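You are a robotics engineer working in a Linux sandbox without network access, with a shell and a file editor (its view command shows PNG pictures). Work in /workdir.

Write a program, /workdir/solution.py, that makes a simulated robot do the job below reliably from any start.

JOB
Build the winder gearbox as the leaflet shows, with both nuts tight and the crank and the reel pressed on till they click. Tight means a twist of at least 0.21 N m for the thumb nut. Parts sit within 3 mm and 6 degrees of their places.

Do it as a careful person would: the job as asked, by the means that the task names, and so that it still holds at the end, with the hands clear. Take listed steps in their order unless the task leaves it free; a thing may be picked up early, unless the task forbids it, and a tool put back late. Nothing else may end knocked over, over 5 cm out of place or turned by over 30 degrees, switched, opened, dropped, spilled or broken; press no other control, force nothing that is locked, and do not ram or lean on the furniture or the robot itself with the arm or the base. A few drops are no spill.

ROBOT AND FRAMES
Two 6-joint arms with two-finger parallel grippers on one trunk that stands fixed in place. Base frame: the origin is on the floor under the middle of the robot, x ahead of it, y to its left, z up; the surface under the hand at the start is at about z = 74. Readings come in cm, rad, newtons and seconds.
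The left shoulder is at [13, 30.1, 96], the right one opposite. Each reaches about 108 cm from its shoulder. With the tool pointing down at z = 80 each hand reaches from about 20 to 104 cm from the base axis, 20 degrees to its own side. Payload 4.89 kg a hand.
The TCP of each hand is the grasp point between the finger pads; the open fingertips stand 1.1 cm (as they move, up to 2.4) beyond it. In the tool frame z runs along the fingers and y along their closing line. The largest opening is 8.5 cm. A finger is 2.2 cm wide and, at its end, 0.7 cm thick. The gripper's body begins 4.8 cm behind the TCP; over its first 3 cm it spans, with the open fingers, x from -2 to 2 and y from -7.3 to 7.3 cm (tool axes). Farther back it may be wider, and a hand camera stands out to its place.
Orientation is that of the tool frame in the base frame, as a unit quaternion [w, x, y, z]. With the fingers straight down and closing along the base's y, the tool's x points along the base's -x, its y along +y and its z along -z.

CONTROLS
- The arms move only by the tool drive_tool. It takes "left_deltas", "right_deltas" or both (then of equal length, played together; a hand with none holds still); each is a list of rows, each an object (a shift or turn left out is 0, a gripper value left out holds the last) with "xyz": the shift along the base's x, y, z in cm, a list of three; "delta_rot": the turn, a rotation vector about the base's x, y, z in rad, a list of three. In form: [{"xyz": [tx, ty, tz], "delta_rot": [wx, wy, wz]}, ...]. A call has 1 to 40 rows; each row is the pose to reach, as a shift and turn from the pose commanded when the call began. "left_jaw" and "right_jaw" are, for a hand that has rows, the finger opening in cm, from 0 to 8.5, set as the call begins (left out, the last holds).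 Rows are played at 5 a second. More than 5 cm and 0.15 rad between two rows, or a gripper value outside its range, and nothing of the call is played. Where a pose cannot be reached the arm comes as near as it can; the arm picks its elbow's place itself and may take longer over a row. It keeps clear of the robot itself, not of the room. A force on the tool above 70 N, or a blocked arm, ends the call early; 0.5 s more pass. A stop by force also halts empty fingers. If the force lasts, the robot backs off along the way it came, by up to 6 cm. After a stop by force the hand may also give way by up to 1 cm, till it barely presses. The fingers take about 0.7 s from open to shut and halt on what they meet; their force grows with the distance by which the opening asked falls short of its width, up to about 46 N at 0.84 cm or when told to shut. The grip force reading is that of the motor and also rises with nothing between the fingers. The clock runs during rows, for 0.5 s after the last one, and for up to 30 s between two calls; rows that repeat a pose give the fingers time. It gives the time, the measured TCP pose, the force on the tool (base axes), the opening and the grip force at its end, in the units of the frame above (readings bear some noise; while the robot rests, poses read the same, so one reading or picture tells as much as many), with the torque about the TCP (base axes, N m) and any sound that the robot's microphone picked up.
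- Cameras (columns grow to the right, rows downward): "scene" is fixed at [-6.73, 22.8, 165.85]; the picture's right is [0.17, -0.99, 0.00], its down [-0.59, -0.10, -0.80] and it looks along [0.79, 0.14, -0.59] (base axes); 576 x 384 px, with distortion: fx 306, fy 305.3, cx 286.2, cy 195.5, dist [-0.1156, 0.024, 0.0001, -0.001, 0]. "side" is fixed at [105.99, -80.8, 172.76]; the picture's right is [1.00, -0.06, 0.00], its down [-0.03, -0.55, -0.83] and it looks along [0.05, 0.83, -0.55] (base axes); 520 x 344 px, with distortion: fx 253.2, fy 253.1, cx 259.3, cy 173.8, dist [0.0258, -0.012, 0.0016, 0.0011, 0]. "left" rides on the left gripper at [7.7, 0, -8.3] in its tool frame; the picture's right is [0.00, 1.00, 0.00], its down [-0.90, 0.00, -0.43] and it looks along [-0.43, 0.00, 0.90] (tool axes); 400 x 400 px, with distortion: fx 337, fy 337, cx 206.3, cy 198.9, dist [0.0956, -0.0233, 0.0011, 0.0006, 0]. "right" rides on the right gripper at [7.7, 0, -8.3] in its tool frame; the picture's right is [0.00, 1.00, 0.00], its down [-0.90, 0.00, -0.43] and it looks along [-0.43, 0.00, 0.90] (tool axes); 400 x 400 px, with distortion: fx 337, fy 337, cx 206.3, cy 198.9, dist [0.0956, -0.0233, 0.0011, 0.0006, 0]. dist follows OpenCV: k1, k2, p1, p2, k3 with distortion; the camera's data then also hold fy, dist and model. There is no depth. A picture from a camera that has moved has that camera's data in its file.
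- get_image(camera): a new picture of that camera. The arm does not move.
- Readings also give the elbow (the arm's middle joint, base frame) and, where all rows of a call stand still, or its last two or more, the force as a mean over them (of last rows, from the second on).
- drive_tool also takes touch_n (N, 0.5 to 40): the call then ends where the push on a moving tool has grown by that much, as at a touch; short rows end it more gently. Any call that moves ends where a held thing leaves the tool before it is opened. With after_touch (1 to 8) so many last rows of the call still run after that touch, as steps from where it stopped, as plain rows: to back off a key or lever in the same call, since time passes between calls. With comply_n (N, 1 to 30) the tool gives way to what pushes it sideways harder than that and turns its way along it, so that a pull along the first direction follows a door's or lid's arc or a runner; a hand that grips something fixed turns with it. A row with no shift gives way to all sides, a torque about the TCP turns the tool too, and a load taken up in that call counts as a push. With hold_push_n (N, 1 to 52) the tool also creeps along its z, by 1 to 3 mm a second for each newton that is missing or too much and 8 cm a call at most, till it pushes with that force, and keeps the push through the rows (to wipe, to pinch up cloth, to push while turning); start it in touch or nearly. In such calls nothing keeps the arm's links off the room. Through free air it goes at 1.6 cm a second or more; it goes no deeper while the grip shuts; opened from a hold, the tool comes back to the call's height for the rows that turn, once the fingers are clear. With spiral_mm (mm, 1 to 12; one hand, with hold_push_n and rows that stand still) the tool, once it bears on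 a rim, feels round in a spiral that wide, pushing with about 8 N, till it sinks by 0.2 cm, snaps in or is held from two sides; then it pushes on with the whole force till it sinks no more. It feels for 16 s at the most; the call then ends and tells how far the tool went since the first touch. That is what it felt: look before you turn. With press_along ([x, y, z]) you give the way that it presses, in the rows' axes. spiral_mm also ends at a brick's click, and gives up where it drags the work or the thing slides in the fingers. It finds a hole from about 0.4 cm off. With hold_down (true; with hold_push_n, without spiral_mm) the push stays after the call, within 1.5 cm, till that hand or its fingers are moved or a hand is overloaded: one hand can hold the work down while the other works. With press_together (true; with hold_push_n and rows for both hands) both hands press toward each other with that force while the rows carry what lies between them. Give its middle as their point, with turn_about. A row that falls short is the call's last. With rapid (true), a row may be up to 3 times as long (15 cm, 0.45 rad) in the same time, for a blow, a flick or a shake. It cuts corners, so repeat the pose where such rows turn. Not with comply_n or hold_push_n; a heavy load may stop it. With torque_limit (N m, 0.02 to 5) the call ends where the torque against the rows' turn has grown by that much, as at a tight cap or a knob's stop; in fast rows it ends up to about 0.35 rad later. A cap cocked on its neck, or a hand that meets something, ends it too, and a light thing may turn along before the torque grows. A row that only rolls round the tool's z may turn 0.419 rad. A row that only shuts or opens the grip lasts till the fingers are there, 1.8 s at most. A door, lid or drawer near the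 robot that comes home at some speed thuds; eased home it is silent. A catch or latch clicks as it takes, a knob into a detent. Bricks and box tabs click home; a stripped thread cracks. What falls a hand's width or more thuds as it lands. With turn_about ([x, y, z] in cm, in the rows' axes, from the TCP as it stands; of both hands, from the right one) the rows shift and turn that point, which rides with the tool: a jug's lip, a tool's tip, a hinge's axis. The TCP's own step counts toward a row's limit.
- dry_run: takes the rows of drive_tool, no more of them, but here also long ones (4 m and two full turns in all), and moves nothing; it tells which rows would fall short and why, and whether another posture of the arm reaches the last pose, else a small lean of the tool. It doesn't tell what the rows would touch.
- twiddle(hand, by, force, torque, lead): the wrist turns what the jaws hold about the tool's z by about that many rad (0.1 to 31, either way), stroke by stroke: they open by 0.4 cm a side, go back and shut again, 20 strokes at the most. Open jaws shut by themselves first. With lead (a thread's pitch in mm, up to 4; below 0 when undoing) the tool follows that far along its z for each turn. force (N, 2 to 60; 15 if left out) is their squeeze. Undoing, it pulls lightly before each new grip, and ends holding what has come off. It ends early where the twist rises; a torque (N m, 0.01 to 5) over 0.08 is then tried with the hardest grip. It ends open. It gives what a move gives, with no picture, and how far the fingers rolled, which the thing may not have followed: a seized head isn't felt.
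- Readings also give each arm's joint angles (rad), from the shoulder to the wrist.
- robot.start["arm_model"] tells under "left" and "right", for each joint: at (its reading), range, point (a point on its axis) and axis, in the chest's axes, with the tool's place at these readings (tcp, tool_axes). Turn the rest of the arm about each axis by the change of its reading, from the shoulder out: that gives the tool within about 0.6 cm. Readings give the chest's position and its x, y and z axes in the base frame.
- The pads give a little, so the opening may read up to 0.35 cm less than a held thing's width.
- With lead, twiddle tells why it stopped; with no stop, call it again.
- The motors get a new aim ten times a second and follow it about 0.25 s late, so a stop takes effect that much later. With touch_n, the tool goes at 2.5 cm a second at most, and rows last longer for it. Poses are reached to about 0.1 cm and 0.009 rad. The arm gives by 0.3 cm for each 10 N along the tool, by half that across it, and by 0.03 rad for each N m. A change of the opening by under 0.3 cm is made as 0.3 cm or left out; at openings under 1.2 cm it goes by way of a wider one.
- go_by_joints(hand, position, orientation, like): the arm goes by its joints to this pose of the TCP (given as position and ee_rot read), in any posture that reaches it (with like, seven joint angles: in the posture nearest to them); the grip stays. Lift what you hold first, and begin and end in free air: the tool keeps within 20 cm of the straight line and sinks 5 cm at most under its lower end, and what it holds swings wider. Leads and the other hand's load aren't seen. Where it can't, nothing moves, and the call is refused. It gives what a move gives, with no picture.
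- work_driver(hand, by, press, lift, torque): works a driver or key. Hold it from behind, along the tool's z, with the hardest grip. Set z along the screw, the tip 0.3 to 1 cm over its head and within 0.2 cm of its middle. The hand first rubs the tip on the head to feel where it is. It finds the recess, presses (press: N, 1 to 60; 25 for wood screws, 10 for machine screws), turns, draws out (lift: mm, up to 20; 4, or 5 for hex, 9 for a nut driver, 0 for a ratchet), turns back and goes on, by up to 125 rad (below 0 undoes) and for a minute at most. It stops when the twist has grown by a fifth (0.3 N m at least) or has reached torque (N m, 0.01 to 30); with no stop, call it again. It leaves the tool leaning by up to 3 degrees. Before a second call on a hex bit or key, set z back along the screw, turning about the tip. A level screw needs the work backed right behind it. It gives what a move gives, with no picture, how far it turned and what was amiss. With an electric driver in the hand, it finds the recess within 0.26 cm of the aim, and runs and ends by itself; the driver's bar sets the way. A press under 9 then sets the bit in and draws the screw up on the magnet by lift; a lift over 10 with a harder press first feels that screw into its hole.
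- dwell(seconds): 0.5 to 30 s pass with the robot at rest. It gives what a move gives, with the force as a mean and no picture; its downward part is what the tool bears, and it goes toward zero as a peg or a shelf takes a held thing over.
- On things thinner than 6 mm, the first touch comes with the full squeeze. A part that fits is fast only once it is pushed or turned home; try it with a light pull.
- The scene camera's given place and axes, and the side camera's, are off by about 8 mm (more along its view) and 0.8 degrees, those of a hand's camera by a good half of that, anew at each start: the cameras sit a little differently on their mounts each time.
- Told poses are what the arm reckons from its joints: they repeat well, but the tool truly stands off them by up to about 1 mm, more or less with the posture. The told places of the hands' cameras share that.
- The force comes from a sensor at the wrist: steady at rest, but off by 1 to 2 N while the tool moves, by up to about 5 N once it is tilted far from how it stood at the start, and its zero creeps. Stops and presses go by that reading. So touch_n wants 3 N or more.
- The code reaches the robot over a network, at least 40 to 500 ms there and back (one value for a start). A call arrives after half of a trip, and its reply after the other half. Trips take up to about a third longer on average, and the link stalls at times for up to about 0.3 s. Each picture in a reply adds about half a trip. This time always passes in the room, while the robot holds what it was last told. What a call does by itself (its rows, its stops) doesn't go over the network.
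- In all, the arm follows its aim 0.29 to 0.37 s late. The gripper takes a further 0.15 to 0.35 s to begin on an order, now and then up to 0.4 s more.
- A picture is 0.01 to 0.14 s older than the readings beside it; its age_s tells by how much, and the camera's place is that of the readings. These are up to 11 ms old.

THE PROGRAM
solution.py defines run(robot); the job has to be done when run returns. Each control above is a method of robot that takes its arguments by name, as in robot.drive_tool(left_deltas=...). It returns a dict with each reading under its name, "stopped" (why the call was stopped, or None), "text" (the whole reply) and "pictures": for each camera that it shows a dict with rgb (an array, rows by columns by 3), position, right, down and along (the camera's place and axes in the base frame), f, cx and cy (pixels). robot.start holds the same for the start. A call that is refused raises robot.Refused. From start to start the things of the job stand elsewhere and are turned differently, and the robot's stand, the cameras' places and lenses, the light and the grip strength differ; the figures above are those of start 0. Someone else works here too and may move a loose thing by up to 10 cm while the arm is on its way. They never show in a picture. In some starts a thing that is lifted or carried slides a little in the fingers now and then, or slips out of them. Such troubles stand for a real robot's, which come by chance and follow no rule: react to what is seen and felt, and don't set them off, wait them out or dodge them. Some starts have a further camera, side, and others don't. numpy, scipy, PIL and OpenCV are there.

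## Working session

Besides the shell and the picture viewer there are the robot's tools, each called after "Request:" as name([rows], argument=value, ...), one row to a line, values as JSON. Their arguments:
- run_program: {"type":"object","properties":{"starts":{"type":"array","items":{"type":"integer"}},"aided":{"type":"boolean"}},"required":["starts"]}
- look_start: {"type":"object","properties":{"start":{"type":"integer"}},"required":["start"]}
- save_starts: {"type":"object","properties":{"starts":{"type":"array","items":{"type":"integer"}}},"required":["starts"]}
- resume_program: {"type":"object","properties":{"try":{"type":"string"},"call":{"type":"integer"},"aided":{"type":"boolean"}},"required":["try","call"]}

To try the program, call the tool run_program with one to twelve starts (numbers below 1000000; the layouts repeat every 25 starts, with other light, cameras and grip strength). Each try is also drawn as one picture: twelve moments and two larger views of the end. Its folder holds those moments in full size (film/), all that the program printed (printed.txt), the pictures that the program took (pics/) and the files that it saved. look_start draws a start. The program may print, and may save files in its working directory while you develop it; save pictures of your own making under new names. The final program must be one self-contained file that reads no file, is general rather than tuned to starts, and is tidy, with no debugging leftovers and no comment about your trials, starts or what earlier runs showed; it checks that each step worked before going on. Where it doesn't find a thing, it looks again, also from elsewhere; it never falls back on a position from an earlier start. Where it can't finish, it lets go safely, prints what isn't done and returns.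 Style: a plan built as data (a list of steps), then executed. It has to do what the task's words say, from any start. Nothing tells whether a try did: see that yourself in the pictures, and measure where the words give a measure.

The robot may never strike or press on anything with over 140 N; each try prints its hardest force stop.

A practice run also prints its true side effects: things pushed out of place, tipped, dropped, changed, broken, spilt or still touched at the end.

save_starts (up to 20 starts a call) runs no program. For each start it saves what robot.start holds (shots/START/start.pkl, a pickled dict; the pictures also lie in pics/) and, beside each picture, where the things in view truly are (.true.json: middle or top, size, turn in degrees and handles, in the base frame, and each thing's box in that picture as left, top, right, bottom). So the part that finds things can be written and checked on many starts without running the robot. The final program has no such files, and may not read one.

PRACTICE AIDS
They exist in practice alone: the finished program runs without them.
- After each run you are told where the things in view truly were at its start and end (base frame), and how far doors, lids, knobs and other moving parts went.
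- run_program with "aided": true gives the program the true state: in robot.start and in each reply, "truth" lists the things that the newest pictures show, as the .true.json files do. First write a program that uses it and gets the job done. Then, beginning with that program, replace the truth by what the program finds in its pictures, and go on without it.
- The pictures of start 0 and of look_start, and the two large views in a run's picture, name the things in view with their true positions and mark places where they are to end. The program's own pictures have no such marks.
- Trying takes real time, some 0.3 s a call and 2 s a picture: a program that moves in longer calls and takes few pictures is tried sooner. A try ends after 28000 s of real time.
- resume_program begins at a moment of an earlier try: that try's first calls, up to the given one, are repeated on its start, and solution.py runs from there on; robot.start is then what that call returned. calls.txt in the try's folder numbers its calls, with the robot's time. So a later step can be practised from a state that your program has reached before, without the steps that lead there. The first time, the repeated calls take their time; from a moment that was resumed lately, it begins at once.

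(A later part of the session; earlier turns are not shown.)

```bash
cd /workdir; cat src/e_parts.py; cat src/g_grasp.py src/h_bench.py
```

```text
# ---------------------------------------------------------------- the parts

class Solid:
    """A box, or a cylinder along z, in its owner's frame."""

    def __init__(self, xs, ys, zs, colour=None, is_round=False):
        low, high = np.array([xs, ys, zs], float).T
        self.middle, self.half = (low + high) / 2, (high - low) / 2
        self.colour, self.is_round = colour, is_round
        if is_round:
            rim = level(np.linspace(0, 2 * np.pi, 32, endpoint=False))
        else:
            rim = np.array([[-1, -1, 0], [1, -1, 0], [1, 1, 0], [-1, 1, 0]])
        self.foot, self.head = (self.middle + (rim + end * Z) * self.half for end in (-1, 1))
        self.cloud = np.vstack([self.foot, self.head])
        if self.half[0] > 7:
            spots = [[x, y, z] for x in np.linspace(-1, 1, 26) for y in np.linspace(-1, 1, 5) for z in (-1, 1)]
            self.skin = self.middle + spots * self.half
        else:
            self.skin = np.vstack([self.middle + (self.cloud - self.middle) * [across, across, along]
                                   for across, along in ((1, 1), (0.7, 1), (0.35, 1), (1, 0.35))])

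    def distance(self, points):
        """How far the points lie outside; below 0 inside."""
        beyond = np.abs(points - self.middle)
        if self.is_round:
            beyond = np.stack([np.hypot(beyond[..., 0], beyond[..., 1]), beyond[..., 2]], -1) - self.half[1:]
        else:
            beyond = beyond - self.half
        return np.linalg.norm(np.maximum(beyond, 0), axis=-1) + np.minimum(beyond.max(-1), 0)


def disc(radius, foot, head, colour=None, x=0.0):
    return Solid((x - radius, x + radius), (-radius, radius), (foot, head), colour, True)


@dataclass
class Band:
    """A stretch of a part, from `foot` to `head` along z of `frame`, that the fingers may take across its `width`."""
    width: float
    foot: float
    head: float
    floor: float = -np.inf          # the fingers must stay above this height
    spread: float = 0.08            # half the width over which a pad must bear on it
    frame: Pose = Pose()
    is_round: bool = True           # if not, the fingers must close along y
    cost: float = 0.0


@dataclass(eq=False)
class Kind:
    """A kind of part.  Its frame has the origin in the middle of its underside and z along its bore."""
    name: str
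    solids: list
    bands: tuple = ()
    bores: tuple = (0.42, 0.42)     # the radius of the bore's mouth below and above
    holes: tuple = ()               # x and radius of further holes through it
    gaps: float = 0.0               # the width of the gaps between its teeth or lobes
    meshes: bool = False            # its teeth must go between those of a gear that is there before it
    reversible: bool = False        # either end may be up
    shiny: bool = False             # upright, its side looks like the wood around it
    face: str = None                # upright, only its end tells it from its shadow, by this colour
    slant: float = 0.0              # how far the fingers may lean while they put it in
    bonus: float = 0.0              # added to its score: a dark part merges with shadows, a plain one is easily mimicked

    def __post_init__(self):
        self.cloud = np.vstack([solid.cloud for solid in self.solids])
        self.height = self.cloud[:, 2].max()
        self.middle = (self.cloud.min(0) + self.cloud.max(0)) / 2
        self.balance = np.average([s.middle for s in self.solids], 0, [s.half.prod() for s in self.solids])
        self.radius = np.linalg.norm(self.cloud - self.middle, axis=1).max()
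        self.colours = list(dict.fromkeys(solid.colour for solid in self.solids))
        self.is_round = all(solid.is_round and not solid.middle[0] for solid in self.solids)
        self.is_slim = self.height > 5 * np.ptp(self.cloud[:, 0])
        self.clearance = 0.0 if self.is_slim else 0.1       # kept under the finger tips as they take it
        self.skin = np.vstack([solid.skin for solid in self.solids])
        self.feet = self.skin[self.skin[:, 2] < 0.01]

    def distance(self, points):
        return np.min([solid.distance(points) for solid in self.solids], 0)

    def topples(self, tilt):
        return self.is_slim and 0.01 < tilt < 0.9

    def stances(self):
        """Orientations spread over all the ways in which it may lie, upright first."""
        step, headings = np.pi / 10 if self.is_round else np.pi / 6, 36 if self.is_slim else 16
        tilts = np.arange(0, (np.pi / 2 if self.reversible else np.pi) + 0.01, step)
        return [turn(azimuth * Z) @ turn(tilt * Y) @ turn(spin * Z) for tilt in tilts if not self.topples(tilt)
                for azimuth in np.linspace(0, 2 * np.pi, max(1, round(headings * np.sin(tilt))), endpoint=False)
                for spin in np.arange(0, 0.1 if self.is_round else 6.2, step)]


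WHEEL = Band(5.1, 0.05, 0.65, spread=0.4, cost=0.4)
AXLE = Kind("axle", [disc(0.4, 0, 5.0, "white")], [Band(0.8, 2.4, 4.9, floor=2.4)],
            bores=(0, 0), reversible=True, shiny=True, slant=0.35)
SHORT_SPACER = Kind("short spacer", [disc(0.72, 0, 1.0, "white")], [Band(1.4, 0.05, 0.95)],
                    reversible=True, shiny=True, slant=0.2)
LONG_SPACER = Kind("long spacer", [disc(0.68, 0, 2.0, "green")], [Band(1.4, 0.05, 1.95)], reversible=True, slant=0.35)
PILLAR = Kind("pillar", [disc(0.92, 0, 3.1, "white")], [Band(1.8, 0.05, 3.05)], reversible=True, shiny=True, slant=0.35)
CRANK_GEAR = Kind("crank gear", [disc(1.5, 0, 0.8, "red"), disc(0.7, 0.8, 5.05, "red")],
                  [Band(1.4, 1.0, 5.0, floor=1.2)], gaps=0.7, slant=0.35)
DOUBLE_GEAR = Kind("double gear",
                   [disc(2.5, 0, 0.8, "yellow"), disc(1.55, 0.8, 1.8, "yellow"), disc(0.7, 1.8, 2.0, "yellow")],
                   [Band(3.15, 1.1, 1.7, floor=1.12, spread=0.4), WHEEL], gaps=0.7, meshes=True, bonus=-0.04)
REEL_GEAR = Kind("reel gear", [disc(2.45, 0, 0.7, "blue"), disc(0.65, 0.7, 3.1, "blue")],
                 [Band(1.4, 1.0, 3.0, floor=1.2), WHEEL], gaps=0.7, meshes=True, slant=0.2)
NUT = Kind("thumb nut", [disc(1.33, 0.55, 1.5, "black"), disc(0.8, 0, 0.55, "yellow")],
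           [Band(2.8, 0.6, 1.45, floor=0.45, spread=0.4)], gaps=0.7, face="slate", bonus=0.07)
REEL = Kind("reel", [disc(2.6, 1.95, 2.2, "white"), disc(2.6, 0, 0.25, "white"), disc(1.5, 0.25, 1.95, "white")],
            [Band(5.2, 0.1, 2.2, spread=0.3)], bores=(0.8, 0))
CRANK = Kind("crank", [disc(1.1, 0, 1.4, "orange"), Solid((1.0, 3.8), (-0.65, 0.65), (0.05, 0.65), "orange"),
                       disc(0.55, 0.65, 2.95, "black", 3.2)],
             [Band(2.2, 0.05, 1.4), Band(1.1, 1.0, 2.85, frame=Pose(3.2 * X))]
             + [Band(1.4, -1, 1, frame=Pose(0.7 * Z, turn(side * np.pi / 2 * X)), is_round=False, cost=9)
                for side in (-1, 1)], bores=(0.8, 0))
COVER = Kind("cover", [Solid((-12.5, 12.5), (-2.6, 2.6), (0, 0.6), "teal")],
             [Band(5.2, -0.25, 0.6, spread=0.7, frame=Pose(x * X), is_round=False, cost=0.3 * abs(x))
              for x in (0, -2, 2, -3.5)], bores=(0, 0),
             holes=[(side * x, radius) for x, radius in ((1.9, 0.44), (5.7, 0.75), (11.2, 0.48)) for side in (-1, 1)])


SURE, MAYBE = 0.66, 0.45            # the scores from which a part is taken, and from which it is worth a closer look


@dataclass(eq=False)
class Thing:
    kind: Kind
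    pose: Pose
    score: float = 1.0

    @property
    def middle(self):
        return self.pose(self.kind.middle)

    @property
    def is_flat(self):
        return self.pose.tilt < 0.01

    @property
    def is_level(self):
        """Whether it stands upright or lies on its side, without leaning."""
        return self.is_flat or abs(self.pose.axis[2]) < 1e-6

    @property
    def is_racked(self):
        """Whether it is an axle that surely stands in a hole of the rack."""
        return self.score > SURE and any(np.array_equal(self.pose.p, hole) for hole in RACK_HOLES)

    def clouds(self):
        return [self.pose(solid.cloud) for solid in self.kind.solids]

    def distance(self, points):
        return self.kind.distance(self.pose.local(points))

    def flipped(self):
        return Thing(self.kind, self.pose.turned(np.pi * self.pose.R[:, 0], self.middle), self.score)


TABLE, BOARD = -1.0, Solid((-34, 34), (-10, 18), (-1, 0))
PLATE = Solid((-12.5, 12.5), (-3.5, 3.5), (0, PLATE_TOP))
RACK = Solid((-30.8, -15.5), (12.4, 14.6), (0, 1.2))
RACK_HOLES = [np.array([x, 13.5, 0]) for x in (-17.15, -21.15, -25.15, -29.15)]
COVER_REST = np.array([0, 12, 1.2])
COVER_PROPS = [Solid((x - 0.8, x + 0.8), (9.6, 14.4), (0, 1.2)) for x in (-8, 8)]
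CLEATS = [Solid(sorted((10.2 * sx, 13.3 * sx)), sorted((1.0 * sy, 4.3 * sy)), (0, 1.7)) for sx in (-1, 1) for sy in (-1, 1)]
STUDS = [disc(0.4, PLATE_TOP, 7.2, x=x) for x in STUD_X]
SHAFTS = STUDS + [disc(0.4, 0.8, 5.8, x=x) for x in AXLE_X]
MARKS = [Solid((x - 1.3, x + 1.3), (-3.2, -2.4), (1.9, MARK_Z), colour) for x, colour in ((-MARK_X, "red"), (MARK_X, "blue"))]
FIXTURES = Thing(Kind("kit", [PLATE, RACK, *COVER_PROPS, *CLEATS, *STUDS, *MARKS]), Pose())
SOCKETS = [Solid((x - 0.55, x + 0.55), (y - 0.55, y + 0.55), (z, 3), is_round=True)
           for x, y, z in RACK_HOLES + [(x, 0, 0.8) for x in AXLE_X]]


class Ground:
    """The table, the kit's board and these things on it, as something for a loose part to rest on."""

    def __init__(self, things):
        self.fixed = [(Pose(), solid) for solid in (BOARD, *FIXTURES.kind.solids)]
        self.added = [(thing.pose, solid) for thing in things for solid in thing.kind.solids]

    def gap(self, points, least_width=0.0):
        """How far the points are from it; below 0 inside."""
        low, high = points.reshape(-1, 3).min(0), points.reshape(-1, 3).max(0)
        centre, reach = (low + high) / 2, np.linalg.norm(high - low) / 2 + 1

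        def nearest(solids, gaps):
            for pose, solid in solids:
                if 2 * solid.half[0] > least_width and solid.distance(pose.local(centre)) < reach:
                    gaps = np.minimum(gaps, solid.distance(pose.local(points)))
            return gaps

        gaps = nearest(self.fixed, points[..., 2] - TABLE)
        gaps = np.maximum(gaps, -nearest([(Pose(), socket) for socket in SOCKETS], np.inf))
        return nearest(self.added, gaps)

    def under(self, points):
        """The height of the surface below each of these points."""
        lines = points[:, None] - np.arange(0, max(points[:, 2].max() - TABLE, 0) + 0.1, 0.05)[:, None] * Z
        gaps = self.gap(lines)
        return (lines[..., 2] - gaps)[np.arange(len(points)), np.argmax(gaps < 0.03, 1)]


# ---------------------------------------------------------------- room for the hand, and grips

def mirrored(rows):
    return np.array([[sx * x, sy * y, z] for x, y, z in rows for sx in (-1, 1) for sy in (-1, 1)])


def finger_points(jaw):
    """Points on the fingers in the tool frame, the corners of the tips first."""
    y, tip = jaw / 2, finger_tip(jaw)
    return mirrored([(1.1, y, tip), (1.1, y + 0.7, tip), (0.4, y, tip), (0.4, y + 0.7, tip)]
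                    + [(1.1, y + out, tip - back) for back in (0.6, 1.3, 2.2, 3.2) for out in (0, 0.7)]
                    + [(0.8, y + 1.35, tip - 1.2), (0.9, y + 1.6, tip - 2.3), (0.9, y + 1.6, tip - 3.5)])


def body_points(jaw):
    """Points on the knuckles, the gripper's body, the camera and the wrist in the tool frame."""
    y, tip = jaw / 2, finger_tip(jaw)
    ring = level(np.linspace(0, 2 * np.pi, 12, endpoint=False))
    return np.vstack([mirrored([(1.8, y + 1.4, tip - 4.0), (1.8, 0.8 * y + 3.1, tip - 4.3), (1.8, 5 + 0.5 * y, -4),
                                (1.8, 6.3 + 0.25 * y, -6.5), (1.8, 1.2, -4.8), (1.8, 3.5, -4.8)]),
                      [[x, side, z] for x, z in ((-5.3, -6.6), (-5.7, -10), (6.5, -8), (9, -8.2), (10, -11))
                       for side in (-2.2, 0, 2.2)],
                      3.8 * ring - 7.8 * Z, 4.5 * ring - 13 * Z, 6 * ring - 18 * Z, 7 * ring - 25 * Z])


def carried(p, R, points):
    """These points of the tool frame at each of the tool's poses."""
    return p[..., None, :] + np.einsum("...ij,nj->...ni", R, points)


class Terrain:
    """The height of everything on the bench, with its outline widened by each of three margins."""
    CORNER, CELL, SHAPE = np.array([-65.0, -35.0]), 0.125, (720, 1040)
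    TIGHT, LOOSE, WIDE = 0.15, 0.55, 1.3

    def __init__(self, things):
        clouds = sorted([BOARD.cloud] + [cloud for thing in things for cloud in thing.clouds()], key=lambda c: c[:, 2].max())
        ys = self.CORNER[1] + self.CELL * np.arange(self.SHAPE[0])
        back = np.clip(2.4 * (ys - 26), TABLE, 30)        # the leaflet and the partition behind the board
        self.maps = {}
        for margin in (self.TIGHT, self.LOOSE, self.WIDE):
            heights = np.full(self.SHAPE, TABLE, np.float32)
            for cloud in clouds:
                hull = cv2.convexHull(np.int32((cloud[:, :2] - self.CORNER) / self.CELL + 0.5))
                cv2.fillConvexPoly(heights, hull, cloud[:, 2].max())
                cv2.polylines(heights, [hull], True, cloud[:, 2].max(), int(2 * margin / self.CELL))
            self.maps[margin] = np.maximum(heights, back[:, None])

    def above(self, points, margin):
        """How high the lowest of each set of points stands over what is under it."""
        cells = np.int32((points[..., :2] - self.CORNER) / self.CELL + 0.5)
        rows, columns = np.clip(cells[..., 1], 0, self.SHAPE[0] - 1), np.clip(cells[..., 0], 0, self.SHAPE[1] - 1)
        return (points[..., 2] - self.maps[margin][rows, columns]).min(-1)

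    def room(self, p, R, jaws, margin):
        """The hand's least height over everything, at each pose of the tool."""
        fingers = np.vstack([finger_points(jaw) for jaw in jaws])
        return np.minimum(self.above(carried(p, R, fingers), margin),
                          self.above(carried(p, R, body_points(max(jaws))), self.WIDE) - 0.3)


@dataclass
class Grip:
    kind: Kind
    tool: Pose          # the tool in the part's frame
    width: float
    opening: float      # the opening before the part is taken and after it is let go
    up: np.ndarray      # what is up in the part's frame when it is put down as nearly upright as can be
    is_true: bool       # the part sits truly enough in the fingers to be put in
    is_rough: bool = False      # the part will shift as the fingers close

    @property
    def load(self):
        """Points on the part in the tool frame."""
        return self.tool.local(self.kind.skin[::2])

    @property
    def upright(self):
        """The part's axes over the plate: the fingers close along y, with the camera toward +x."""
        spin = heading(np.cross(Z, self.tool.R[:, 1]))
        return np.eye(3) if self.kind is CRANK else turn(-spin * Z)


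def rough_cost(thing):
    """The least cost of a rough grip, which does nothing for a part that is upside down."""
    return 11 + 5 * max(thing.pose.tilt - np.pi / 2, 0)


def band_grips(band, pitch, turns):
    """The tool's places and axes in the part's frame that take this band at this pitch, and what each costs."""
    R = tool_axes(0.0, pitch * Y)
    tips = np.array([[u, 0, v] for u in np.arange(-1.8, 1.81, 0.15 if abs(pitch) < 0.4 else 0.1)
                     for v in np.arange(band.foot - 1.6, band.head + 1.2, 0.1 if abs(pitch) < 0.4 else 0.2)])
    line = np.array([[[u, 0, v] for v in np.linspace(band.foot, band.head, 12)] for u in (-band.spread, band.spread)])
    on_pad = (line[None] - tips[:, None, None]) @ R
    depth = np.minimum(1.1 - np.abs(on_pad[..., 0]), np.minimum(-on_pad[..., 2], on_pad[..., 2] + 3.3))
    length = band.head - band.foot
    contact = np.clip(depth / 0.25, 0, 1).min(1).mean(1) * length
    hold = np.minimum(contact / min(length, 1.0), 1)
    cost = (3 * (1 - hold) - 0.3 * np.minimum(contact, 2) + 0.5 * np.abs(on_pad[..., 0].mean((1, 2)))
            - 0.03 * tips[:, 2] + 0.7 * abs(pitch) + band.cost)
    p = tips - finger_tip(band.width) * R[:, 2]
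    good = (hold > 0.2) & (carried(p, R, finger_points(band.width)[:8])[..., 2].min(-1) >= band.floor)
    spins = Rotation.from_rotvec(turns[:, None] * Z).as_matrix()
    return (band.frame((p[good] @ spins.transpose(0, 2, 1)).reshape(-1, 3)),
            np.repeat(band.frame.R @ spins @ R, good.sum(), 0), np.tile(cost[good], len(turns)))


def likely_grips(thing, band, pitch, terrain, arm):
    """Rows of cost, place, axes, up and trueness for the best grips of this band and pitch within the arm's reach."""
    kind, pose = thing.kind, thing.pose
    resting = np.clip(pitch, *np.radians((-70, 50) if kind.is_slim else (-60, 48)))     # the steepest over a flat top
    if kind.is_slim and resting != pitch:
        resting = pitch - np.sign(pitch) * np.pi / 2        # it can only be laid down again
    turns = np.linspace(0, 2 * np.pi, 24 if band.is_round else 2, endpoint=False)
    if band.is_round and not thing.is_flat:
        turns = turns + heading(Z @ pose.R)
    p, R, cost = band_grips(band, pitch, turns)
    where, axes = pose(p), pose.R @ R
    able = axes[:, 2, 2] < -0.45
    able[able] = arm.reaches(where[able], axes[able])
    corners = finger_points(band.width)[:8]
    able[able] = terrain.above(carried(where[able], axes[able], corners), terrain.TIGHT) > kind.clearance
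    if not able.any():
        return []
    p, R, cost, where, axes = (column[able] for column in (p, R, cost, where, axes))
    lean = 1 + axes[:, 2, 2]
    cost += 0.3 * lean + 2.4 * lean ** 2 + np.abs(axes[:, 2, 1]) + 0.06 * np.abs(arm.posture(where, axes)[1])
    true = np.full(len(p), thing.is_flat and abs(pitch) <= kind.slant + 0.01)
    if kind is CRANK:
        true &= (band is kind.bands[0]) & (np.abs(R[:, 1, 1]) > 0.99)
    up = np.sin(resting) * -R[:, :, 0] - np.cos(resting) * R[:, :, 2]
    drop = (up @ kind.cloud.T).min(1) - np.einsum("nki,ni->nk", carried(p, R, corners), up).min(1)
    cost += ~true * (2.5 + 3 * np.maximum(drop, 0) + 4 * abs(resting - pitch))
    return [(cost[i], p[i], R[i], up[i], true[i]) for i in np.argsort(cost)[:1000]]


def free_grips(thing, width, rows, terrain):
    """Those of the grips whose way in is free of the part itself and of its neighbours, each with its cost."""
    cost, p, R, up, true = map(np.array, zip(*rows))
    way = np.stack([p - back * R[:, :, 2] for back in (0, 1.2, 2.4, 3.6)])
    where, axes = thing.pose(way), thing.pose.R @ R
    closing = thing.kind.distance(carried(p, R, finger_points(width + 0.6))).min(1)
    found = []
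    for spare, penalty in ((1.8, 0.0), (0.9, 0.4)):
        opening = min(width + spare, 8.5)
        hand = np.vstack([finger_points(opening), body_points(opening)[:24]])
        own = thing.kind.distance(carried(way, R, hand)).min((0, 2))
        tight, loose = (terrain.room(where, axes, (width, opening), margin).min(0)
                        for margin in (terrain.TIGHT, terrain.LOOSE))
        total = cost + penalty + 5 * np.maximum(0.2 - tight, 0) + 0.5 * (loose < 0.1) + 2 * np.maximum(0.45 - own, 0)
        found += [(total[i], Grip(thing.kind, Pose(p[i], R[i]), width, opening, up[i], true[i]))
                  for i in np.nonzero((own > 0.2) & (closing > 0.2) & (tight > thing.kind.clearance))[0]]
    return found


def rough_grips(thing, terrain, arm):
    """Grips, with their costs, that pinch the part anyhow, to lay it down where there is more room."""
    kind, pose, rows = thing.kind, thing.pose, {}
    body = kind.middle if kind.is_round else kind.solids[0].middle
    for lean in [0 * X] + [angle * level(a) for angle in (0.3, 0.6) for a in np.arange(0, 6.2, np.pi / 4)]:
        for axes in (tool_axes(spin, lean) for spin in np.arange(0, 6.2, np.pi / 8)):
            R = pose.R.T @ axes
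            skin = (kind.skin - body) @ R
            for aside in (0, -0.6, 0.6):
                width = np.ceil(8 * np.abs(skin[np.abs(skin[:, 0] - aside) < 1.1, 1]).max(initial=0.3)) / 4
                for depth in (1.0, 0.7, 0.45, 0.25, 0.05):
                    p = body + R @ [aside, 0, depth - finger_tip(min(width, 7))]
                    cost = np.linalg.norm(lean) + 0.5 * width + 2 * (1 - depth) + abs(aside) + abs(axes[2, 1])
                    if width < 7 and arm.reaches(pose(p), axes):
                        rows.setdefault(width, []).append((cost, p, R, Z @ pose.R, False))
    return [(rough_cost(thing) + cost, replace(grip, is_rough=True))
            for width in rows for cost, grip in free_grips(thing, width, rows[width], terrain)]


def choose_grip(thing, terrain, arm, surcharge):
    """The part, named from the end that is to be on top, and its cheapest grip."""
    best = (np.inf, None, None)

    def consider(way_up, grips):
        nonlocal best
        for cost, grip in sorted(grips, key=lambda row: row[0]):
            if cost < best[0]:
                best = min(best, (cost + surcharge(way_up, grip), way_up, grip), key=lambda row: row[0])

    for way_up in [thing, thing.flipped()] if thing.kind.reversible and thing.pose.tilt > 0.5 else [thing]:
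        for band in thing.kind.bands:
            tilt = (way_up.pose @ band.frame).tilt
            rows = sorted((row for pitch in np.radians(np.arange(-180, 180, 10)) if abs(abs(pitch) - tilt) < 1.1
                           for row in likely_grips(way_up, band, pitch, terrain, arm)), key=lambda row: row[0])
            while rows and rows[0][0] < best[0]:
                consider(way_up, free_grips(way_up, band.width, rows[:300], terrain))
                rows = rows[300:]
    if best[0] > rough_cost(thing):
        consider(thing, rough_grips(thing, terrain, arm))
    if best[2] is None:
        raise Trouble(f"the fingers cannot get at the {thing.kind.name}")
    return best[1:]


# ---------------------------------------------------------------- what stands where

def weeded(things):
    """Of things that claim the same place, only the best."""
    kept = []
    for thing in sorted(things, key=lambda thing: -thing.score):
        if all(np.linalg.norm((thing.middle - other.middle)[:2]) > 1.0
               and min(other.distance(thing.middle), thing.distance(other.middle)) > 0.3 for other in kept):
            kept.append(thing)
    return kept


class Bench:
    """The things on the bench, as the pictures have shown them."""

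    def __init__(self):
        self.fitted, self.clutter = [], []
        self.loose = [Thing(AXLE, Pose(hole)) for hole in RACK_HOLES] + [Thing(COVER, Pose(COVER_REST))]
        self.strays = set()      # the kinds of which a part has gone astray and may lie anywhere

    def terrain(self, without=None):
        return Terrain([thing for thing in [FIXTURES] + self.fitted + self.clutter + self.loose if thing is not without])

    def ground(self, kind):
        return Ground(self.fitted + [thing for thing in self.loose if thing.kind is COVER and kind is not COVER])

    def count(self, kind):
        return sum(thing.kind is kind and thing.score > SURE for thing in self.loose)

    def forget(self, thing):
        self.loose = [other for other in self.loose if other is not thing]

    def notice(self, views, kinds, spot=None, radius=np.inf):
        """Brings the loose parts within `radius` of the spot up to date with these views."""
        near = None if spot is None else (spot, radius)
        racked = [thing for thing in self.loose if thing.is_racked]
        in_sight = [thing for thing in self.loose if thing not in racked
                    and (thing.kind is not COVER or len(views) > 1 or COVER in self.strays)
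                    and (spot is None or np.linalg.norm((thing.middle - spot)[:2]) < radius)
                    and all(shown(view, thing.pose(thing.kind.skin)) for view in views)]
        again = [judge(views, thing.kind, thing.pose, thing.is_level, self.ground(thing.kind)) for thing in in_sight]
        kept = [thing for thing in self.loose if thing not in in_sight] + [thing for thing in again if thing.score > MAYBE]
        known = [FIXTURES] + self.fitted + racked + [thing for thing in kept if thing.kind is COVER]
        scattered = [kind for kind in kinds if kind not in (AXLE, COVER, *self.strays)]
        found = spot_things(views, scattered, known, self.ground(None), near, MAYBE)
        for kind in kinds:
            if kind in self.strays:
                found += spot_things(views, [kind], known, self.ground(kind), near, MAYBE + 0.08, on_top=True)
        self.loose = weeded(kept + found)
```

```bash
cd /workdir; cat src/f_see.py
```

```text
# ---------------------------------------------------------------- finding parts in pictures

def ramp(values, zero, one):
    return np.clip((values - zero) / (one - zero), 0, 1)


def log_tones(view, hue=(-9, -9)):
    """Brightness, red against green and green against blue; a red that is cut off at the top counts as that of wood."""
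    smooth = cv2.GaussianBlur(view.rgb, (0, 0), 0.6)
    red, green, blue = np.moveaxis(np.log(smooth + 6), -1, 0)
    red = red + ramp(smooth[..., 0], 243, 251) * np.maximum(green + hue[0] - red, 0)
    return np.dstack([(red + green + blue) / 3, red - green, green - blue]).astype(np.float32)


def wood_hue(views):
    """The board's hue in this camera, from the cast that it gives the grey plate."""
    spots = np.array([[x, y, PLATE_TOP] for x in range(-9, 10) for y in (-1.5, 1.5, 2.5)])
    samples = []
    for view in views:
        pixels = view.project(spots)
        samples += list(view.sample(log_tones(view), pixels)[view.within(pixels) & (pixels[:, 1] < 250)])
    return np.median(samples, 0)[1:] + [0.16, 0.26]


def add_colours(view, hue):
    """Tells for each pixel how much it looks like each of the parts' colours, against the wood near it."""
    def spread(image, sigma):
        small = cv2.resize(image, None, fx=0.25, fy=0.25, interpolation=cv2.INTER_AREA)
        return cv2.resize(cv2.GaussianBlur(small, (0, 0), sigma / 4), tuple(view.size))

    tones = log_tones(view, hue)
    wood = np.zeros_like(tones) + np.float32([np.percentile(tones[..., 0], 75), *hue])
    for tolerance, sigma in (((0.9, 0.08, 0.14), 40), ((0.6, 0.07, 0.11), 14)):
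        weight = np.float32(np.all(np.abs(tones - wood) < tolerance, -1))
        wood = (spread(tones * weight[..., None], sigma) + 0.01 * wood) / (spread(weight, sigma)[..., None] + 0.01)
    light, u, v = np.moveaxis(tones - wood, -1, 0)
    neutral = ramp(u + v, -0.07, -0.25) * ramp(u, -0.38, -0.26) * ramp(v, -0.55, -0.4)
    white = ramp(light, -0.65, -0.25)
    for surface, brightest in ((PLATE, -0.05), (RACK, 0.3)):
        near = surface.skin[view.within(view.project(surface.skin), -100)]
        on_metal = view.paint([near] if len(near) else [], 2)
        weight = np.float32(on_metal) * neutral
        for tolerance in (0.35, 0.2, 0.2):
            metal = np.minimum(spread(light * weight, 16) / (spread(weight, 16) + 0.001), brightest)
            weight = np.float32(on_metal & (np.abs(light - metal) < tolerance)) * neutral
        white = np.where(on_metal, ramp(light - metal, 0.15, 0.35), white)
    view.colours = {
        "red": ramp(u, 0.12, 0.45) * ramp(v - 0.35 * u, 0.1, -0.05),
        "orange": ramp(u, 0.08, 0.28) * ramp(v - 0.35 * u, -0.08, 0.04),
        "yellow": ramp(v, 0.1, 0.36) * ramp(u, 0.32, 0.2) * ramp(u, -0.25, -0.12),
        "green": ramp(u, -0.1, -0.35) * ramp(v, -0.12, 0),
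        "blue": ramp(v, -0.25, -0.45) * ramp(u, -0.12, -0.22),
        "teal": ramp(u, -0.2, -0.3) * ramp(v - 0.5 * u, -0.42, -0.3) * ramp(v, 0.1, 0),
        "white": neutral * white,
        "slate": neutral * ramp(light, 0.2, -0.05),
        "black": np.maximum(neutral * ramp(light, 0.1, -0.15), ramp(light, -0.6, -1.0) * ramp(np.abs(u), 0.35, 0.2)),
        "wood": ramp(np.abs(u), 0.13, 0.07) * ramp(np.abs(v), 0.22, 0.12) * ramp(light, -0.9, -0.6)}
    view.light, view.hidden = light.copy(), fingers_in(view, 2)


def round_kernel(width):
    return cv2.getStructuringElement(cv2.MORPH_ELLIPSE, (int(width) // 2 * 2 + 1,) * 2)


def shade(view, colour, gaps):
    """A colour's map with gaps of so many pixels closed; undecided where the fingers are."""
    key = colour, int(gaps) // 2
    if key not in view.shades:
        image = np.where(view.hidden, 0, view.colours[colour]).astype(np.float32)
        view.shades[key] = np.where(view.hidden, 0.4, cv2.morphologyEx(image, cv2.MORPH_CLOSE, round_kernel(gaps)))
    return view.shades[key]


class Sketch:
    """How a part at some pose looks in a view: a small picture of its colours' numbers."""
    VAGUE = 9

    def __init__(self, view, kind, pose):
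        self.view, self.kind, self.pose = view, kind, pose
        self.scale = view.scale(pose(kind.middle))
        self.eye, self.is_plugged = pose.local(view.camera.p), False
        by_face = kind.face and abs(pose.axis[2]) > 0.85
        self.colours = [kind.face, *kind.colours[1:]] if by_face else kind.colours
        pieces = []
        for solid in sorted(kind.solids, key=lambda s: s.half[2] - abs(s.middle[2] - self.eye[2])):
            number = 1 + kind.colours.index(solid.colour)
            if by_face or (kind.shiny and abs(pose.axis[2]) > 0.6):
                pieces += [(solid.cloud, self.VAGUE)] * (not kind.is_slim)
                pieces.append((solid.head if self.eye[2] > 0 else solid.foot, number))
            elif kind.shiny:
                pieces += [(solid.cloud, self.VAGUE), (solid.cloud * [*(1 - 0.085 / solid.half[:2]), 1], number)]
            else:
                pieces.append((solid.cloud, number))
        for shaft in SHAFTS if kind.bores[1] and pose.axis[2] > 0.98 else ():
            tip = shaft.head[0, 2] - pose.p[2]
            if shaft.distance(pose.p) < -0.1 and tip > kind.height:
                pieces.append((disc(0.42, kind.height, tip).cloud, self.VAGUE))
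                self.is_plugged = True
        self.pieces = [(cloud, view.project(pose(cloud)), number) for cloud, number in pieces]
        pixels = np.vstack([piece[1] for piece in self.pieces])
        self.band = max(2, round(0.3 * self.scale))
        self.corner = np.int32(np.floor(pixels.min(0))) - self.band - 2
        self.numbers = np.zeros(np.int32(pixels.max(0) - self.corner + self.band + 3)[::-1], np.uint8)
        for _, pixels, number in self.pieces:
            self.fill(self.numbers, pixels, number)

    def fill(self, image, pixels, number):
        cv2.fillConvexPoly(image, cv2.convexHull(np.int32((pixels - self.corner) * 16)), number, shift=4)

    def mouth(self, count=24):
        """The rim of the bore, if the camera looks into it."""
        above = self.eye[2] > self.kind.middle[2]
        centre, radius = above * self.kind.height * Z, self.kind.bores[int(above)]
        if not radius or self.is_plugged or unit(self.eye - centre)[2] * (1 if above else -1) < 0.3:
            return None
        return Edges.circle(centre, radius, np.linspace(0, 2 * np.pi, count, endpoint=False), BRIGHTER)

    def likeness(self, reach):
        """How well the picture matches the sketch for each shift of up to `reach` pixels: 1 at best."""
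        def compare(image, inside, around):
            size = np.array(self.numbers.shape[::-1]) + 2 * reach
            window = cv2.getRectSubPix(image, tuple(size), tuple(self.corner - reach + (size - 1) / 2))
            return cv2.matchTemplate(window, np.float32(inside - around / max(around.sum(), 1)), cv2.TM_CCORR)

        def beside(mask, width):
            return cv2.dilate(np.uint8(mask), round_kernel(2 * width)) > mask

        bore, mouth = np.zeros_like(self.numbers), self.mouth()
        if mouth is not None:
            self.fill(bore, self.view.project(self.pose(mouth.points)), 1)
        numbers, around = np.where(bore, self.VAGUE, self.numbers), beside(self.numbers > 0, self.band)
        area = max(np.sum((numbers > 0) & (numbers < self.VAGUE)), 1)
        total = sum(compare(shade(self.view, colour, self.kind.gaps * self.scale), (numbers == number) / area,
                            around if number == 1 else 0 * around)
                    for number, colour in enumerate(self.colours, 1))
        if mouth is None:
            return total
        darker = -compare(self.view.light, bore / bore.sum(), beside(bore > 0, 0.7 * self.band))
        return 0.75 * total + 0.25 * np.minimum(darker / 0.55, 0.9)

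    def outline(self, number):
        """The edges where the colour with this number ends."""
        def number_at(pixels):
            columns, rows = np.int32(pixels - self.corner + 0.5).T
            return self.numbers[rows, columns]

        parts = []
        for cloud, pixels, _ in (piece for piece in self.pieces if piece[2] == number):
            hull = cv2.convexHull(np.float32(pixels), returnPoints=False)[:, 0]
            hull = np.append(hull, hull[0])
            length = np.r_[0, np.cumsum(np.linalg.norm(np.diff(pixels[hull], axis=0), axis=1))]
            stations = np.arange(1, length[-1], max(2.0, length[-1] / 60))
            index = np.searchsorted(length, stations) - 1
            a, b = hull[index], hull[index + 1]
            share = ((stations - length[index]) / np.diff(length)[index])[:, None]
            points, spots = cloud[a] + share * (cloud[b] - cloud[a]), pixels[a] + share * (pixels[b] - pixels[a])
            normal = unit((pixels[b] - pixels[a])[:, ::-1] * [1, -1])
            normal *= np.sign(((spots - pixels.mean(0)) * normal).sum(1, keepdims=True))
            edges = Edges(points, unit(cloud[b] - cloud[a]), unit(points - cloud.mean(0)),
                          np.tile([-1.0, 0, 0], (len(points), 1)))
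            parts.append(edges[(number_at(spots - 1.2 * normal) == number) & (number_at(spots + 2 * normal) != number)])
        return Edges.join(parts)

    def matches(self, reach):
        view, found = self.view, []
        for number, colour in enumerate(self.colours, 1):
            image = 100 * shade(view, colour, self.kind.gaps * self.scale)[..., None].repeat(3, -1)
            found.append(Match(view, unhidden(view, self.outline(number), self.pose, view.hidden), self.pose, reach, image))
        if self.mouth() is not None:
            found.append(Match(view, unhidden(view, self.mouth(), self.pose, view.hidden), self.pose, reach))
        for x, radius in self.kind.holes:
            rim = Edges.circle([x, 0, self.kind.height], radius, np.linspace(0, 2 * np.pi, 16, endpoint=False))
            found.append(Match(view, unhidden(view, rim, self.pose, view.hidden), self.pose, reach))
        return found


def nudged(kind, pose, step):
    return pose.turned(step[3:], pose(kind.middle)).shifted(step[:3])


def refine(views, kind, pose, freedom, reaches=(0.4, 0.25, 0.15, 0.1)):
    """Fits a pose to the edges in the views.  Each row of `freedom` is a shift and turn that it may well be off by."""
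    start, values = pose, np.zeros(len(freedom))
    for reach in reaches:
        sketches = [Sketch(view, kind, pose) for view in views]
        matches = [match for sketch in sketches for match in sketch.matches(max(reach * sketch.scale, 1.5))]
        weights = np.concatenate([match.weight for match in matches])

        def misses(v):
            moved = nudged(kind, start, v @ freedom)
            return np.concatenate([match.misses(moved) for match in matches])

        now = misses(values)
        slopes = np.column_stack([(misses(values + 0.01 * e) - now) / 0.01 for e in np.eye(len(values))])
        step = np.zeros(len(values))
        for _ in range(4):
            trust = 0.3 * weights / (1 + ((now + slopes @ step) / max(reach * sketches[0].scale / 3, 0.6)) ** 2)
            step = -np.linalg.solve(slopes.T * trust @ slopes + np.eye(len(values)), slopes.T * trust @ now + values)
        values = values + step
        pose = nudged(kind, start, values @ freedom)
    return pose


def rating(views, kind, pose):
    """How well the views bear out the part at this pose: near 1 if they do, near 0 if not."""
    marks = []
    for view in views:
        sketch = Sketch(view, kind, pose)
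        matches = sketch.matches(1.5)
        support = sum(match.support(pose) for match in matches) / (sum(match.count for match in matches) + 3)
        marks.append(0.7 * sketch.likeness(0)[0, 0] + 0.3 * support)
    return float(np.mean(marks))


ANYHOW = np.diag([0.4, 0.4, 0.3, 0.3, 0.3, 0.3])
LEVEL = ANYHOW[[0, 1, 5]]


def guesses(views, kind, pixel, span, ground):
    """For each stance, the pose near this pixel of the first view that matches all the views best."""
    first, found = views[0], []
    ray = first.on_plane([pixel], np.arange(9, TABLE - 0.1, -0.25)[:, None])
    floor = max(ray[np.argmax(ground.gap(ray, 1.9) < 0.2), 2], 0)
    anchor = first.on_plane([pixel], floor + 1)[0]
    for R in kind.stances():
        likeness = Sketch(first, kind, Pose(anchor - R @ kind.middle, R)).likeness(span)
        _, best, _, shift = cv2.minMaxLoc(likeness)
        found.append((best, R, first.project(anchor) + shift - span))
    found.sort(key=lambda guess: -guess[0])
    upright = max((guess for guess in found if guess[1][2, 2] > 0.99), key=lambda guess: guess[0])
    heights, rated = np.arange(max(floor - 4, TABLE), floor + 5, 0.2), []
    for best, R, spot in [upright] + [guess for guess in found[:25] if guess is not upright]:
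        middles = first.on_plane([spot], heights[:, None])
        marks = np.full(len(middles), best)
        for view in views[1:]:
            middle = first.on_plane([spot], anchor[2])[0]
            reach = int(3 * view.scale(middle))
            likeness = Sketch(view, kind, Pose(middle - R @ kind.middle, R)).likeness(reach)
            marks += view.sample(likeness, view.project(middles) - view.project(middle) + reach)
        gap = ground.gap(middles[:, None] + (kind.skin[::3] - kind.middle) @ R.T).min(1)
        marks = marks / len(views) - 0.08 * np.abs(gap)
        rated.append((marks.max(), Pose(middles[marks.argmax()] - R @ kind.middle, R)))
    return rated


def unrest(kind, pose, ground):
    """A penalty for a pose in which the part would hang in the air, stick in the ground or fall over."""
    skin = pose(kind.skin)
    gaps = ground.gap(skin)
    feet = cv2.convexHull(np.float32(skin[gaps < gaps.min() + 0.35, :2]))
    overhang = -cv2.pointPolygonTest(feet, pose(kind.balance)[:2].tolist(), True)
    is_askew = (kind is not COVER and 0.01 < pose.tilt < 0.13) or (kind.reversible and 1e-6 < abs(pose.axis[2]) < 0.09)
    return float(0.08 * max(abs(gaps.min()) - 0.15, 0) + 0.1 * ramp(overhang, 0.3, 0.8) + 0.07 * is_askew
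                 + kind.topples(pose.tilt))


def judge(views, kind, pose, is_level, ground):
    """The part as the views show it near this pose: level on the ground, upright or on its side, or else lying anyhow."""
    if is_level and kind.reversible and abs(pose.axis[2]) < 0.7:
        R = turn(heading(pose.axis) * Z) @ turn(np.pi / 2 * Y)
        pose = Pose(pose(kind.middle) - R @ kind.middle, R)
        under = ground.under(pose(np.linspace(0, kind.height * Z, 7)) + Z)
        pose.p[2] = np.median(under) + kind.solids[0].half[0]
    elif is_level:
        pose = Pose(pose.p, turn(heading(pose.R[:, 0]) * Z))
        under = ground.under(pose(kind.feet) + 1.3 * Z)
        hub = ground.under(pose((kind.bores[0] + 0.13) * level(np.arange(0, 6.2, np.pi / 3))) + 1.3 * Z)
        pose.p[2] = np.max(under) if kind is COVER else max(np.percentile(under, 50, method="higher"), hub.min())
    pose = refine(views, kind, pose, LEVEL if is_level else ANYHOW)
    if kind.reversible and pose.axis[2] < 0:
        pose = Thing(kind, pose).flipped().pose
    score = rating(views, kind, pose) + kind.bonus + (0.1 if kind is COVER else 0.05) * is_level - unrest(kind, pose, ground)
    for hole in RACK_HOLES:
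        if kind is AXLE and pose.tilt < 0.01 and np.linalg.norm(pose.p - hole) < 0.4:
            pose = Pose(hole)
    return Thing(kind, pose, score)


def recognise(views, kind, pixel, span, ground, least=0.35):
    """The part of this kind that the views show within `span` pixels of this pixel of the first, if any."""
    rated = guesses(views, kind, pixel, span, ground)
    things, tried = [judge(views, kind, rated[0][1], True, ground)] if rated[0][0] > least else [], []
    for mark, pose in sorted(rated, key=lambda guess: -guess[0]):
        apart = [np.linalg.norm(rotvec(other.R.T @ pose.R)) if not kind.is_round else
                 np.linalg.norm(other.axis - pose.axis) for other in tried]
        if mark > least and len(tried) < 5 and min(apart, default=1) > 0.3:
            tried.append(pose)
            things.append(judge(views, kind, pose, False, ground))
            if things[-1].pose.tilt < 0.4 or (kind.reversible and things[-1].pose.axis[2] < 0.35):
                things.append(judge(views, kind, things[-1].pose, True, ground))
    return max(things, key=lambda thing: thing.score, default=None)


def recognise_cover(views, pixels, ground):
    """The cover, from the patch of its colour in the first view."""
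    poses = []
    for height in (0.3, 1.5, 3.0, 4.5, 6.0, 7.5):
        centre, size, angle = cv2.minAreaRect(np.float32(views[0].on_plane(pixels, height)[:, :2]))
        R = turn(np.radians(angle + 90 * (size[1] > size[0])) * Z)
        poses += [Pose([*centre, height - 0.3], R @ turn(roll * X)) for roll in (0, -0.45, 0.45, -0.9, 0.9)]
    poses.sort(key=lambda pose: unrest(COVER, pose, ground)
               - np.mean([Sketch(view, COVER, pose).likeness(6).max() for view in views]))
    things = []
    for pose in poses[:4]:
        pose = refine(views, COVER, pose, 2 * ANYHOW, (1.0, 0.7, 0.5))
        things += [judge(views, COVER, pose, is_level, ground) for is_level in (True, False)]
    return max(things, key=lambda thing: thing.score)


def crank_angle(view, hub):
    """The heading of the arm of the crank that stands at this place."""
    poses = [Pose(hub, turn(angle * Z)) for angle in np.arange(-np.pi, np.pi, 0.15)]
    best = max(poses, key=lambda pose: Sketch(view, CRANK, pose).likeness(3).max())
    return heading(refine([view], CRANK, best, LEVEL).R[:, 0])


def slide(view, kind, pose):
    """How far from this pose the picture shows the part between the fingers, and how surely it shows it there."""
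    across, closing, along = view.tool.R.T
    freedom = np.array([[*(0.3 * across), 0, 0, 0], [*(0.05 * closing), 0, 0, 0], [*(0.3 * along), 0, 0, 0],
                        [0, 0, 0, *(0.15 * closing)]])
    fitted, ends = refine([view], kind, pose, freedom), [0 * Z, kind.height * Z]
    return np.linalg.norm(fitted(ends) - pose(ends), axis=1).max(), rating([view], kind, fitted)


def has_slid(view, kind, pose):
    shift, mark = slide(view, kind, pose)
    return shift > (0.5 if kind is CRANK else 0.33) or mark < (0.2 if kind is REEL else 0.42)


ZONE = Solid((-46, 46), (-16, 27), (-5, 10))       # where loose parts may lie
INLAND = Solid((-44, 44), (-13, 24), (-5, 10))     # where neither the floor nor the leaflet is behind them
GREYS = (None, "white", "black", "teal")            # colours that a picture does not tell well apart


def shown(view, points):
    """Whether the view shows nearly all of these points."""
    pixels = view.project(points)
    return np.mean(view.within(pixels) & (view.sample(np.float32(view.hidden), pixels) < 0.5)) > 0.85


def mask_of(view, pixels):
    mask = np.zeros(view.size[::-1], bool)
    mask[pixels[:, 1], pixels[:, 0]] = True
    return mask


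def spot_things(views, kinds, known, ground, near, least, on_top=False):
    """The parts of these kinds that the first view shows besides the known things, fitted to all the views.

    With `on_top` they are looked for on the plate, the rack and the cover too.
    """
    first, things = views[0], []
    scale = first.scale(first.on_plane([first.centre], 0)[0])
    for colour in dict.fromkeys(kind.colours[0] for kind in kinds):
        alike = GREYS if colour in GREYS else (colour,)
        taken = [thing.pose(solid.cloud) for thing in known for solid in thing.kind.solids if solid.colour in alike
                 and not (on_top and solid in (PLATE, RACK, *COVER.solids))]
        mask = np.uint8((first.colours[colour] > 0.5) & ~first.hidden)
        if colour == "teal":
            mask = cv2.morphologyEx(mask, cv2.MORPH_CLOSE, round_kernel(scale))
        else:
            mask &= ~first.paint(taken, 3)
        if colour == "white":
            cover = np.uint8(first.paint([thing.pose(COVER.skin) for thing in known if thing.kind is COVER]))
            mask &= 1 - cv2.morphologyEx(cover, cv2.MORPH_GRADIENT, round_kernel(0.5 * scale))
        grain = 0.9 if colour == "black" else 0.25 if kinds == [AXLE] else 0
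        mask = cv2.morphologyEx(mask, cv2.MORPH_OPEN, round_kernel(grain * scale)) > 0
        waiting = list(blobs(mask))
        while waiting:
            pixels = waiting.pop()
            spot = first.on_plane([pixels.mean(0)], 0.5)[0]
            area, extent = len(pixels) / first.scale(spot) ** 2, np.ptp(pixels, axis=0).max() / first.scale(spot)
            if colour in GREYS[:3] and extent > 8:
                inland = INLAND.distance(first.on_plane(pixels, 0)) < 0
                if not inland.all():
                    waiting += blobs(mask_of(first, pixels[inland]))
                    continue
            if ZONE.distance(spot) > 0 or (near is not None and np.linalg.norm((spot - near[0])[:2]) > near[1]):
                continue
            found = []
            for kind in kinds:
                size = 0.7 if kind.is_slim else kind.radius
                if kind.colours[0] == colour and 0.13 * size ** 2 < area and 0.6 * size < extent < 4 * kind.radius + 1:
                    span = int(first.scale(spot) * max(0.4 * extent, (0.9 if kind.is_slim else 0.6) * kind.radius))
                    found.append(recognise_cover(views, pixels, ground) if kind is COVER else
                                 recognise(views, kind, pixels.mean(0), span, ground))
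            best = max(filter(None, found), key=lambda thing: thing.score, default=None)
            if best and best.score > least:
                things += [best] if best.kind is COVER or shown(first, best.pose(best.kind.cloud)) else []
                rest = mask_of(first, pixels) & ~first.paint(best.clouds(), 3)
                waiting += [blob for blob in blobs(rest) if len(blob) < 0.8 * len(pixels)]
    return things


def spot_clutter(views, known):
    """Boxes round whatever else stands about: patches of the table that no view shows as bare wood."""
    xs, ys = np.arange(-56, 56, 0.5), np.arange(-13, 26, 0.5)
    cells = np.dstack([*np.meshgrid(xs, ys), np.zeros((len(ys), len(xs)))])
    cells[..., 2] = np.where(BOARD.distance(cells) > 0, TABLE, 0)
    seen, bare = np.zeros((2, len(ys), len(xs)), bool)
    for view in views:
        pixels = view.project(cells)
        covered = view.hidden | view.paint([cloud for thing in known for cloud in thing.clouds()], 5)
        shown = view.within(pixels) & (view.sample(np.float32(covered), pixels) < 0.1)
        seen |= shown
        bare |= shown & (view.sample(view.colours["wood"], pixels) > 0.5)
    clutter = []
    for patch in blobs(cv2.morphologyEx(np.uint8(seen & ~bare), cv2.MORPH_OPEN, np.ones((3, 3), np.uint8))):
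        centre, size, angle = cv2.minAreaRect(np.float32(cells[patch[:, 1], patch[:, 0], :2]))
        x, y = np.array(size) / 2 + 0.4
        box = Solid((-x, x), (-y, y), (TABLE, min(1 + 1.2 * min(x, y), 7.0)))
        clutter.append(Thing(Kind("clutter", [box]), Pose([*centre, 0], turn(np.radians(angle) * Z))))
    return clutter
```

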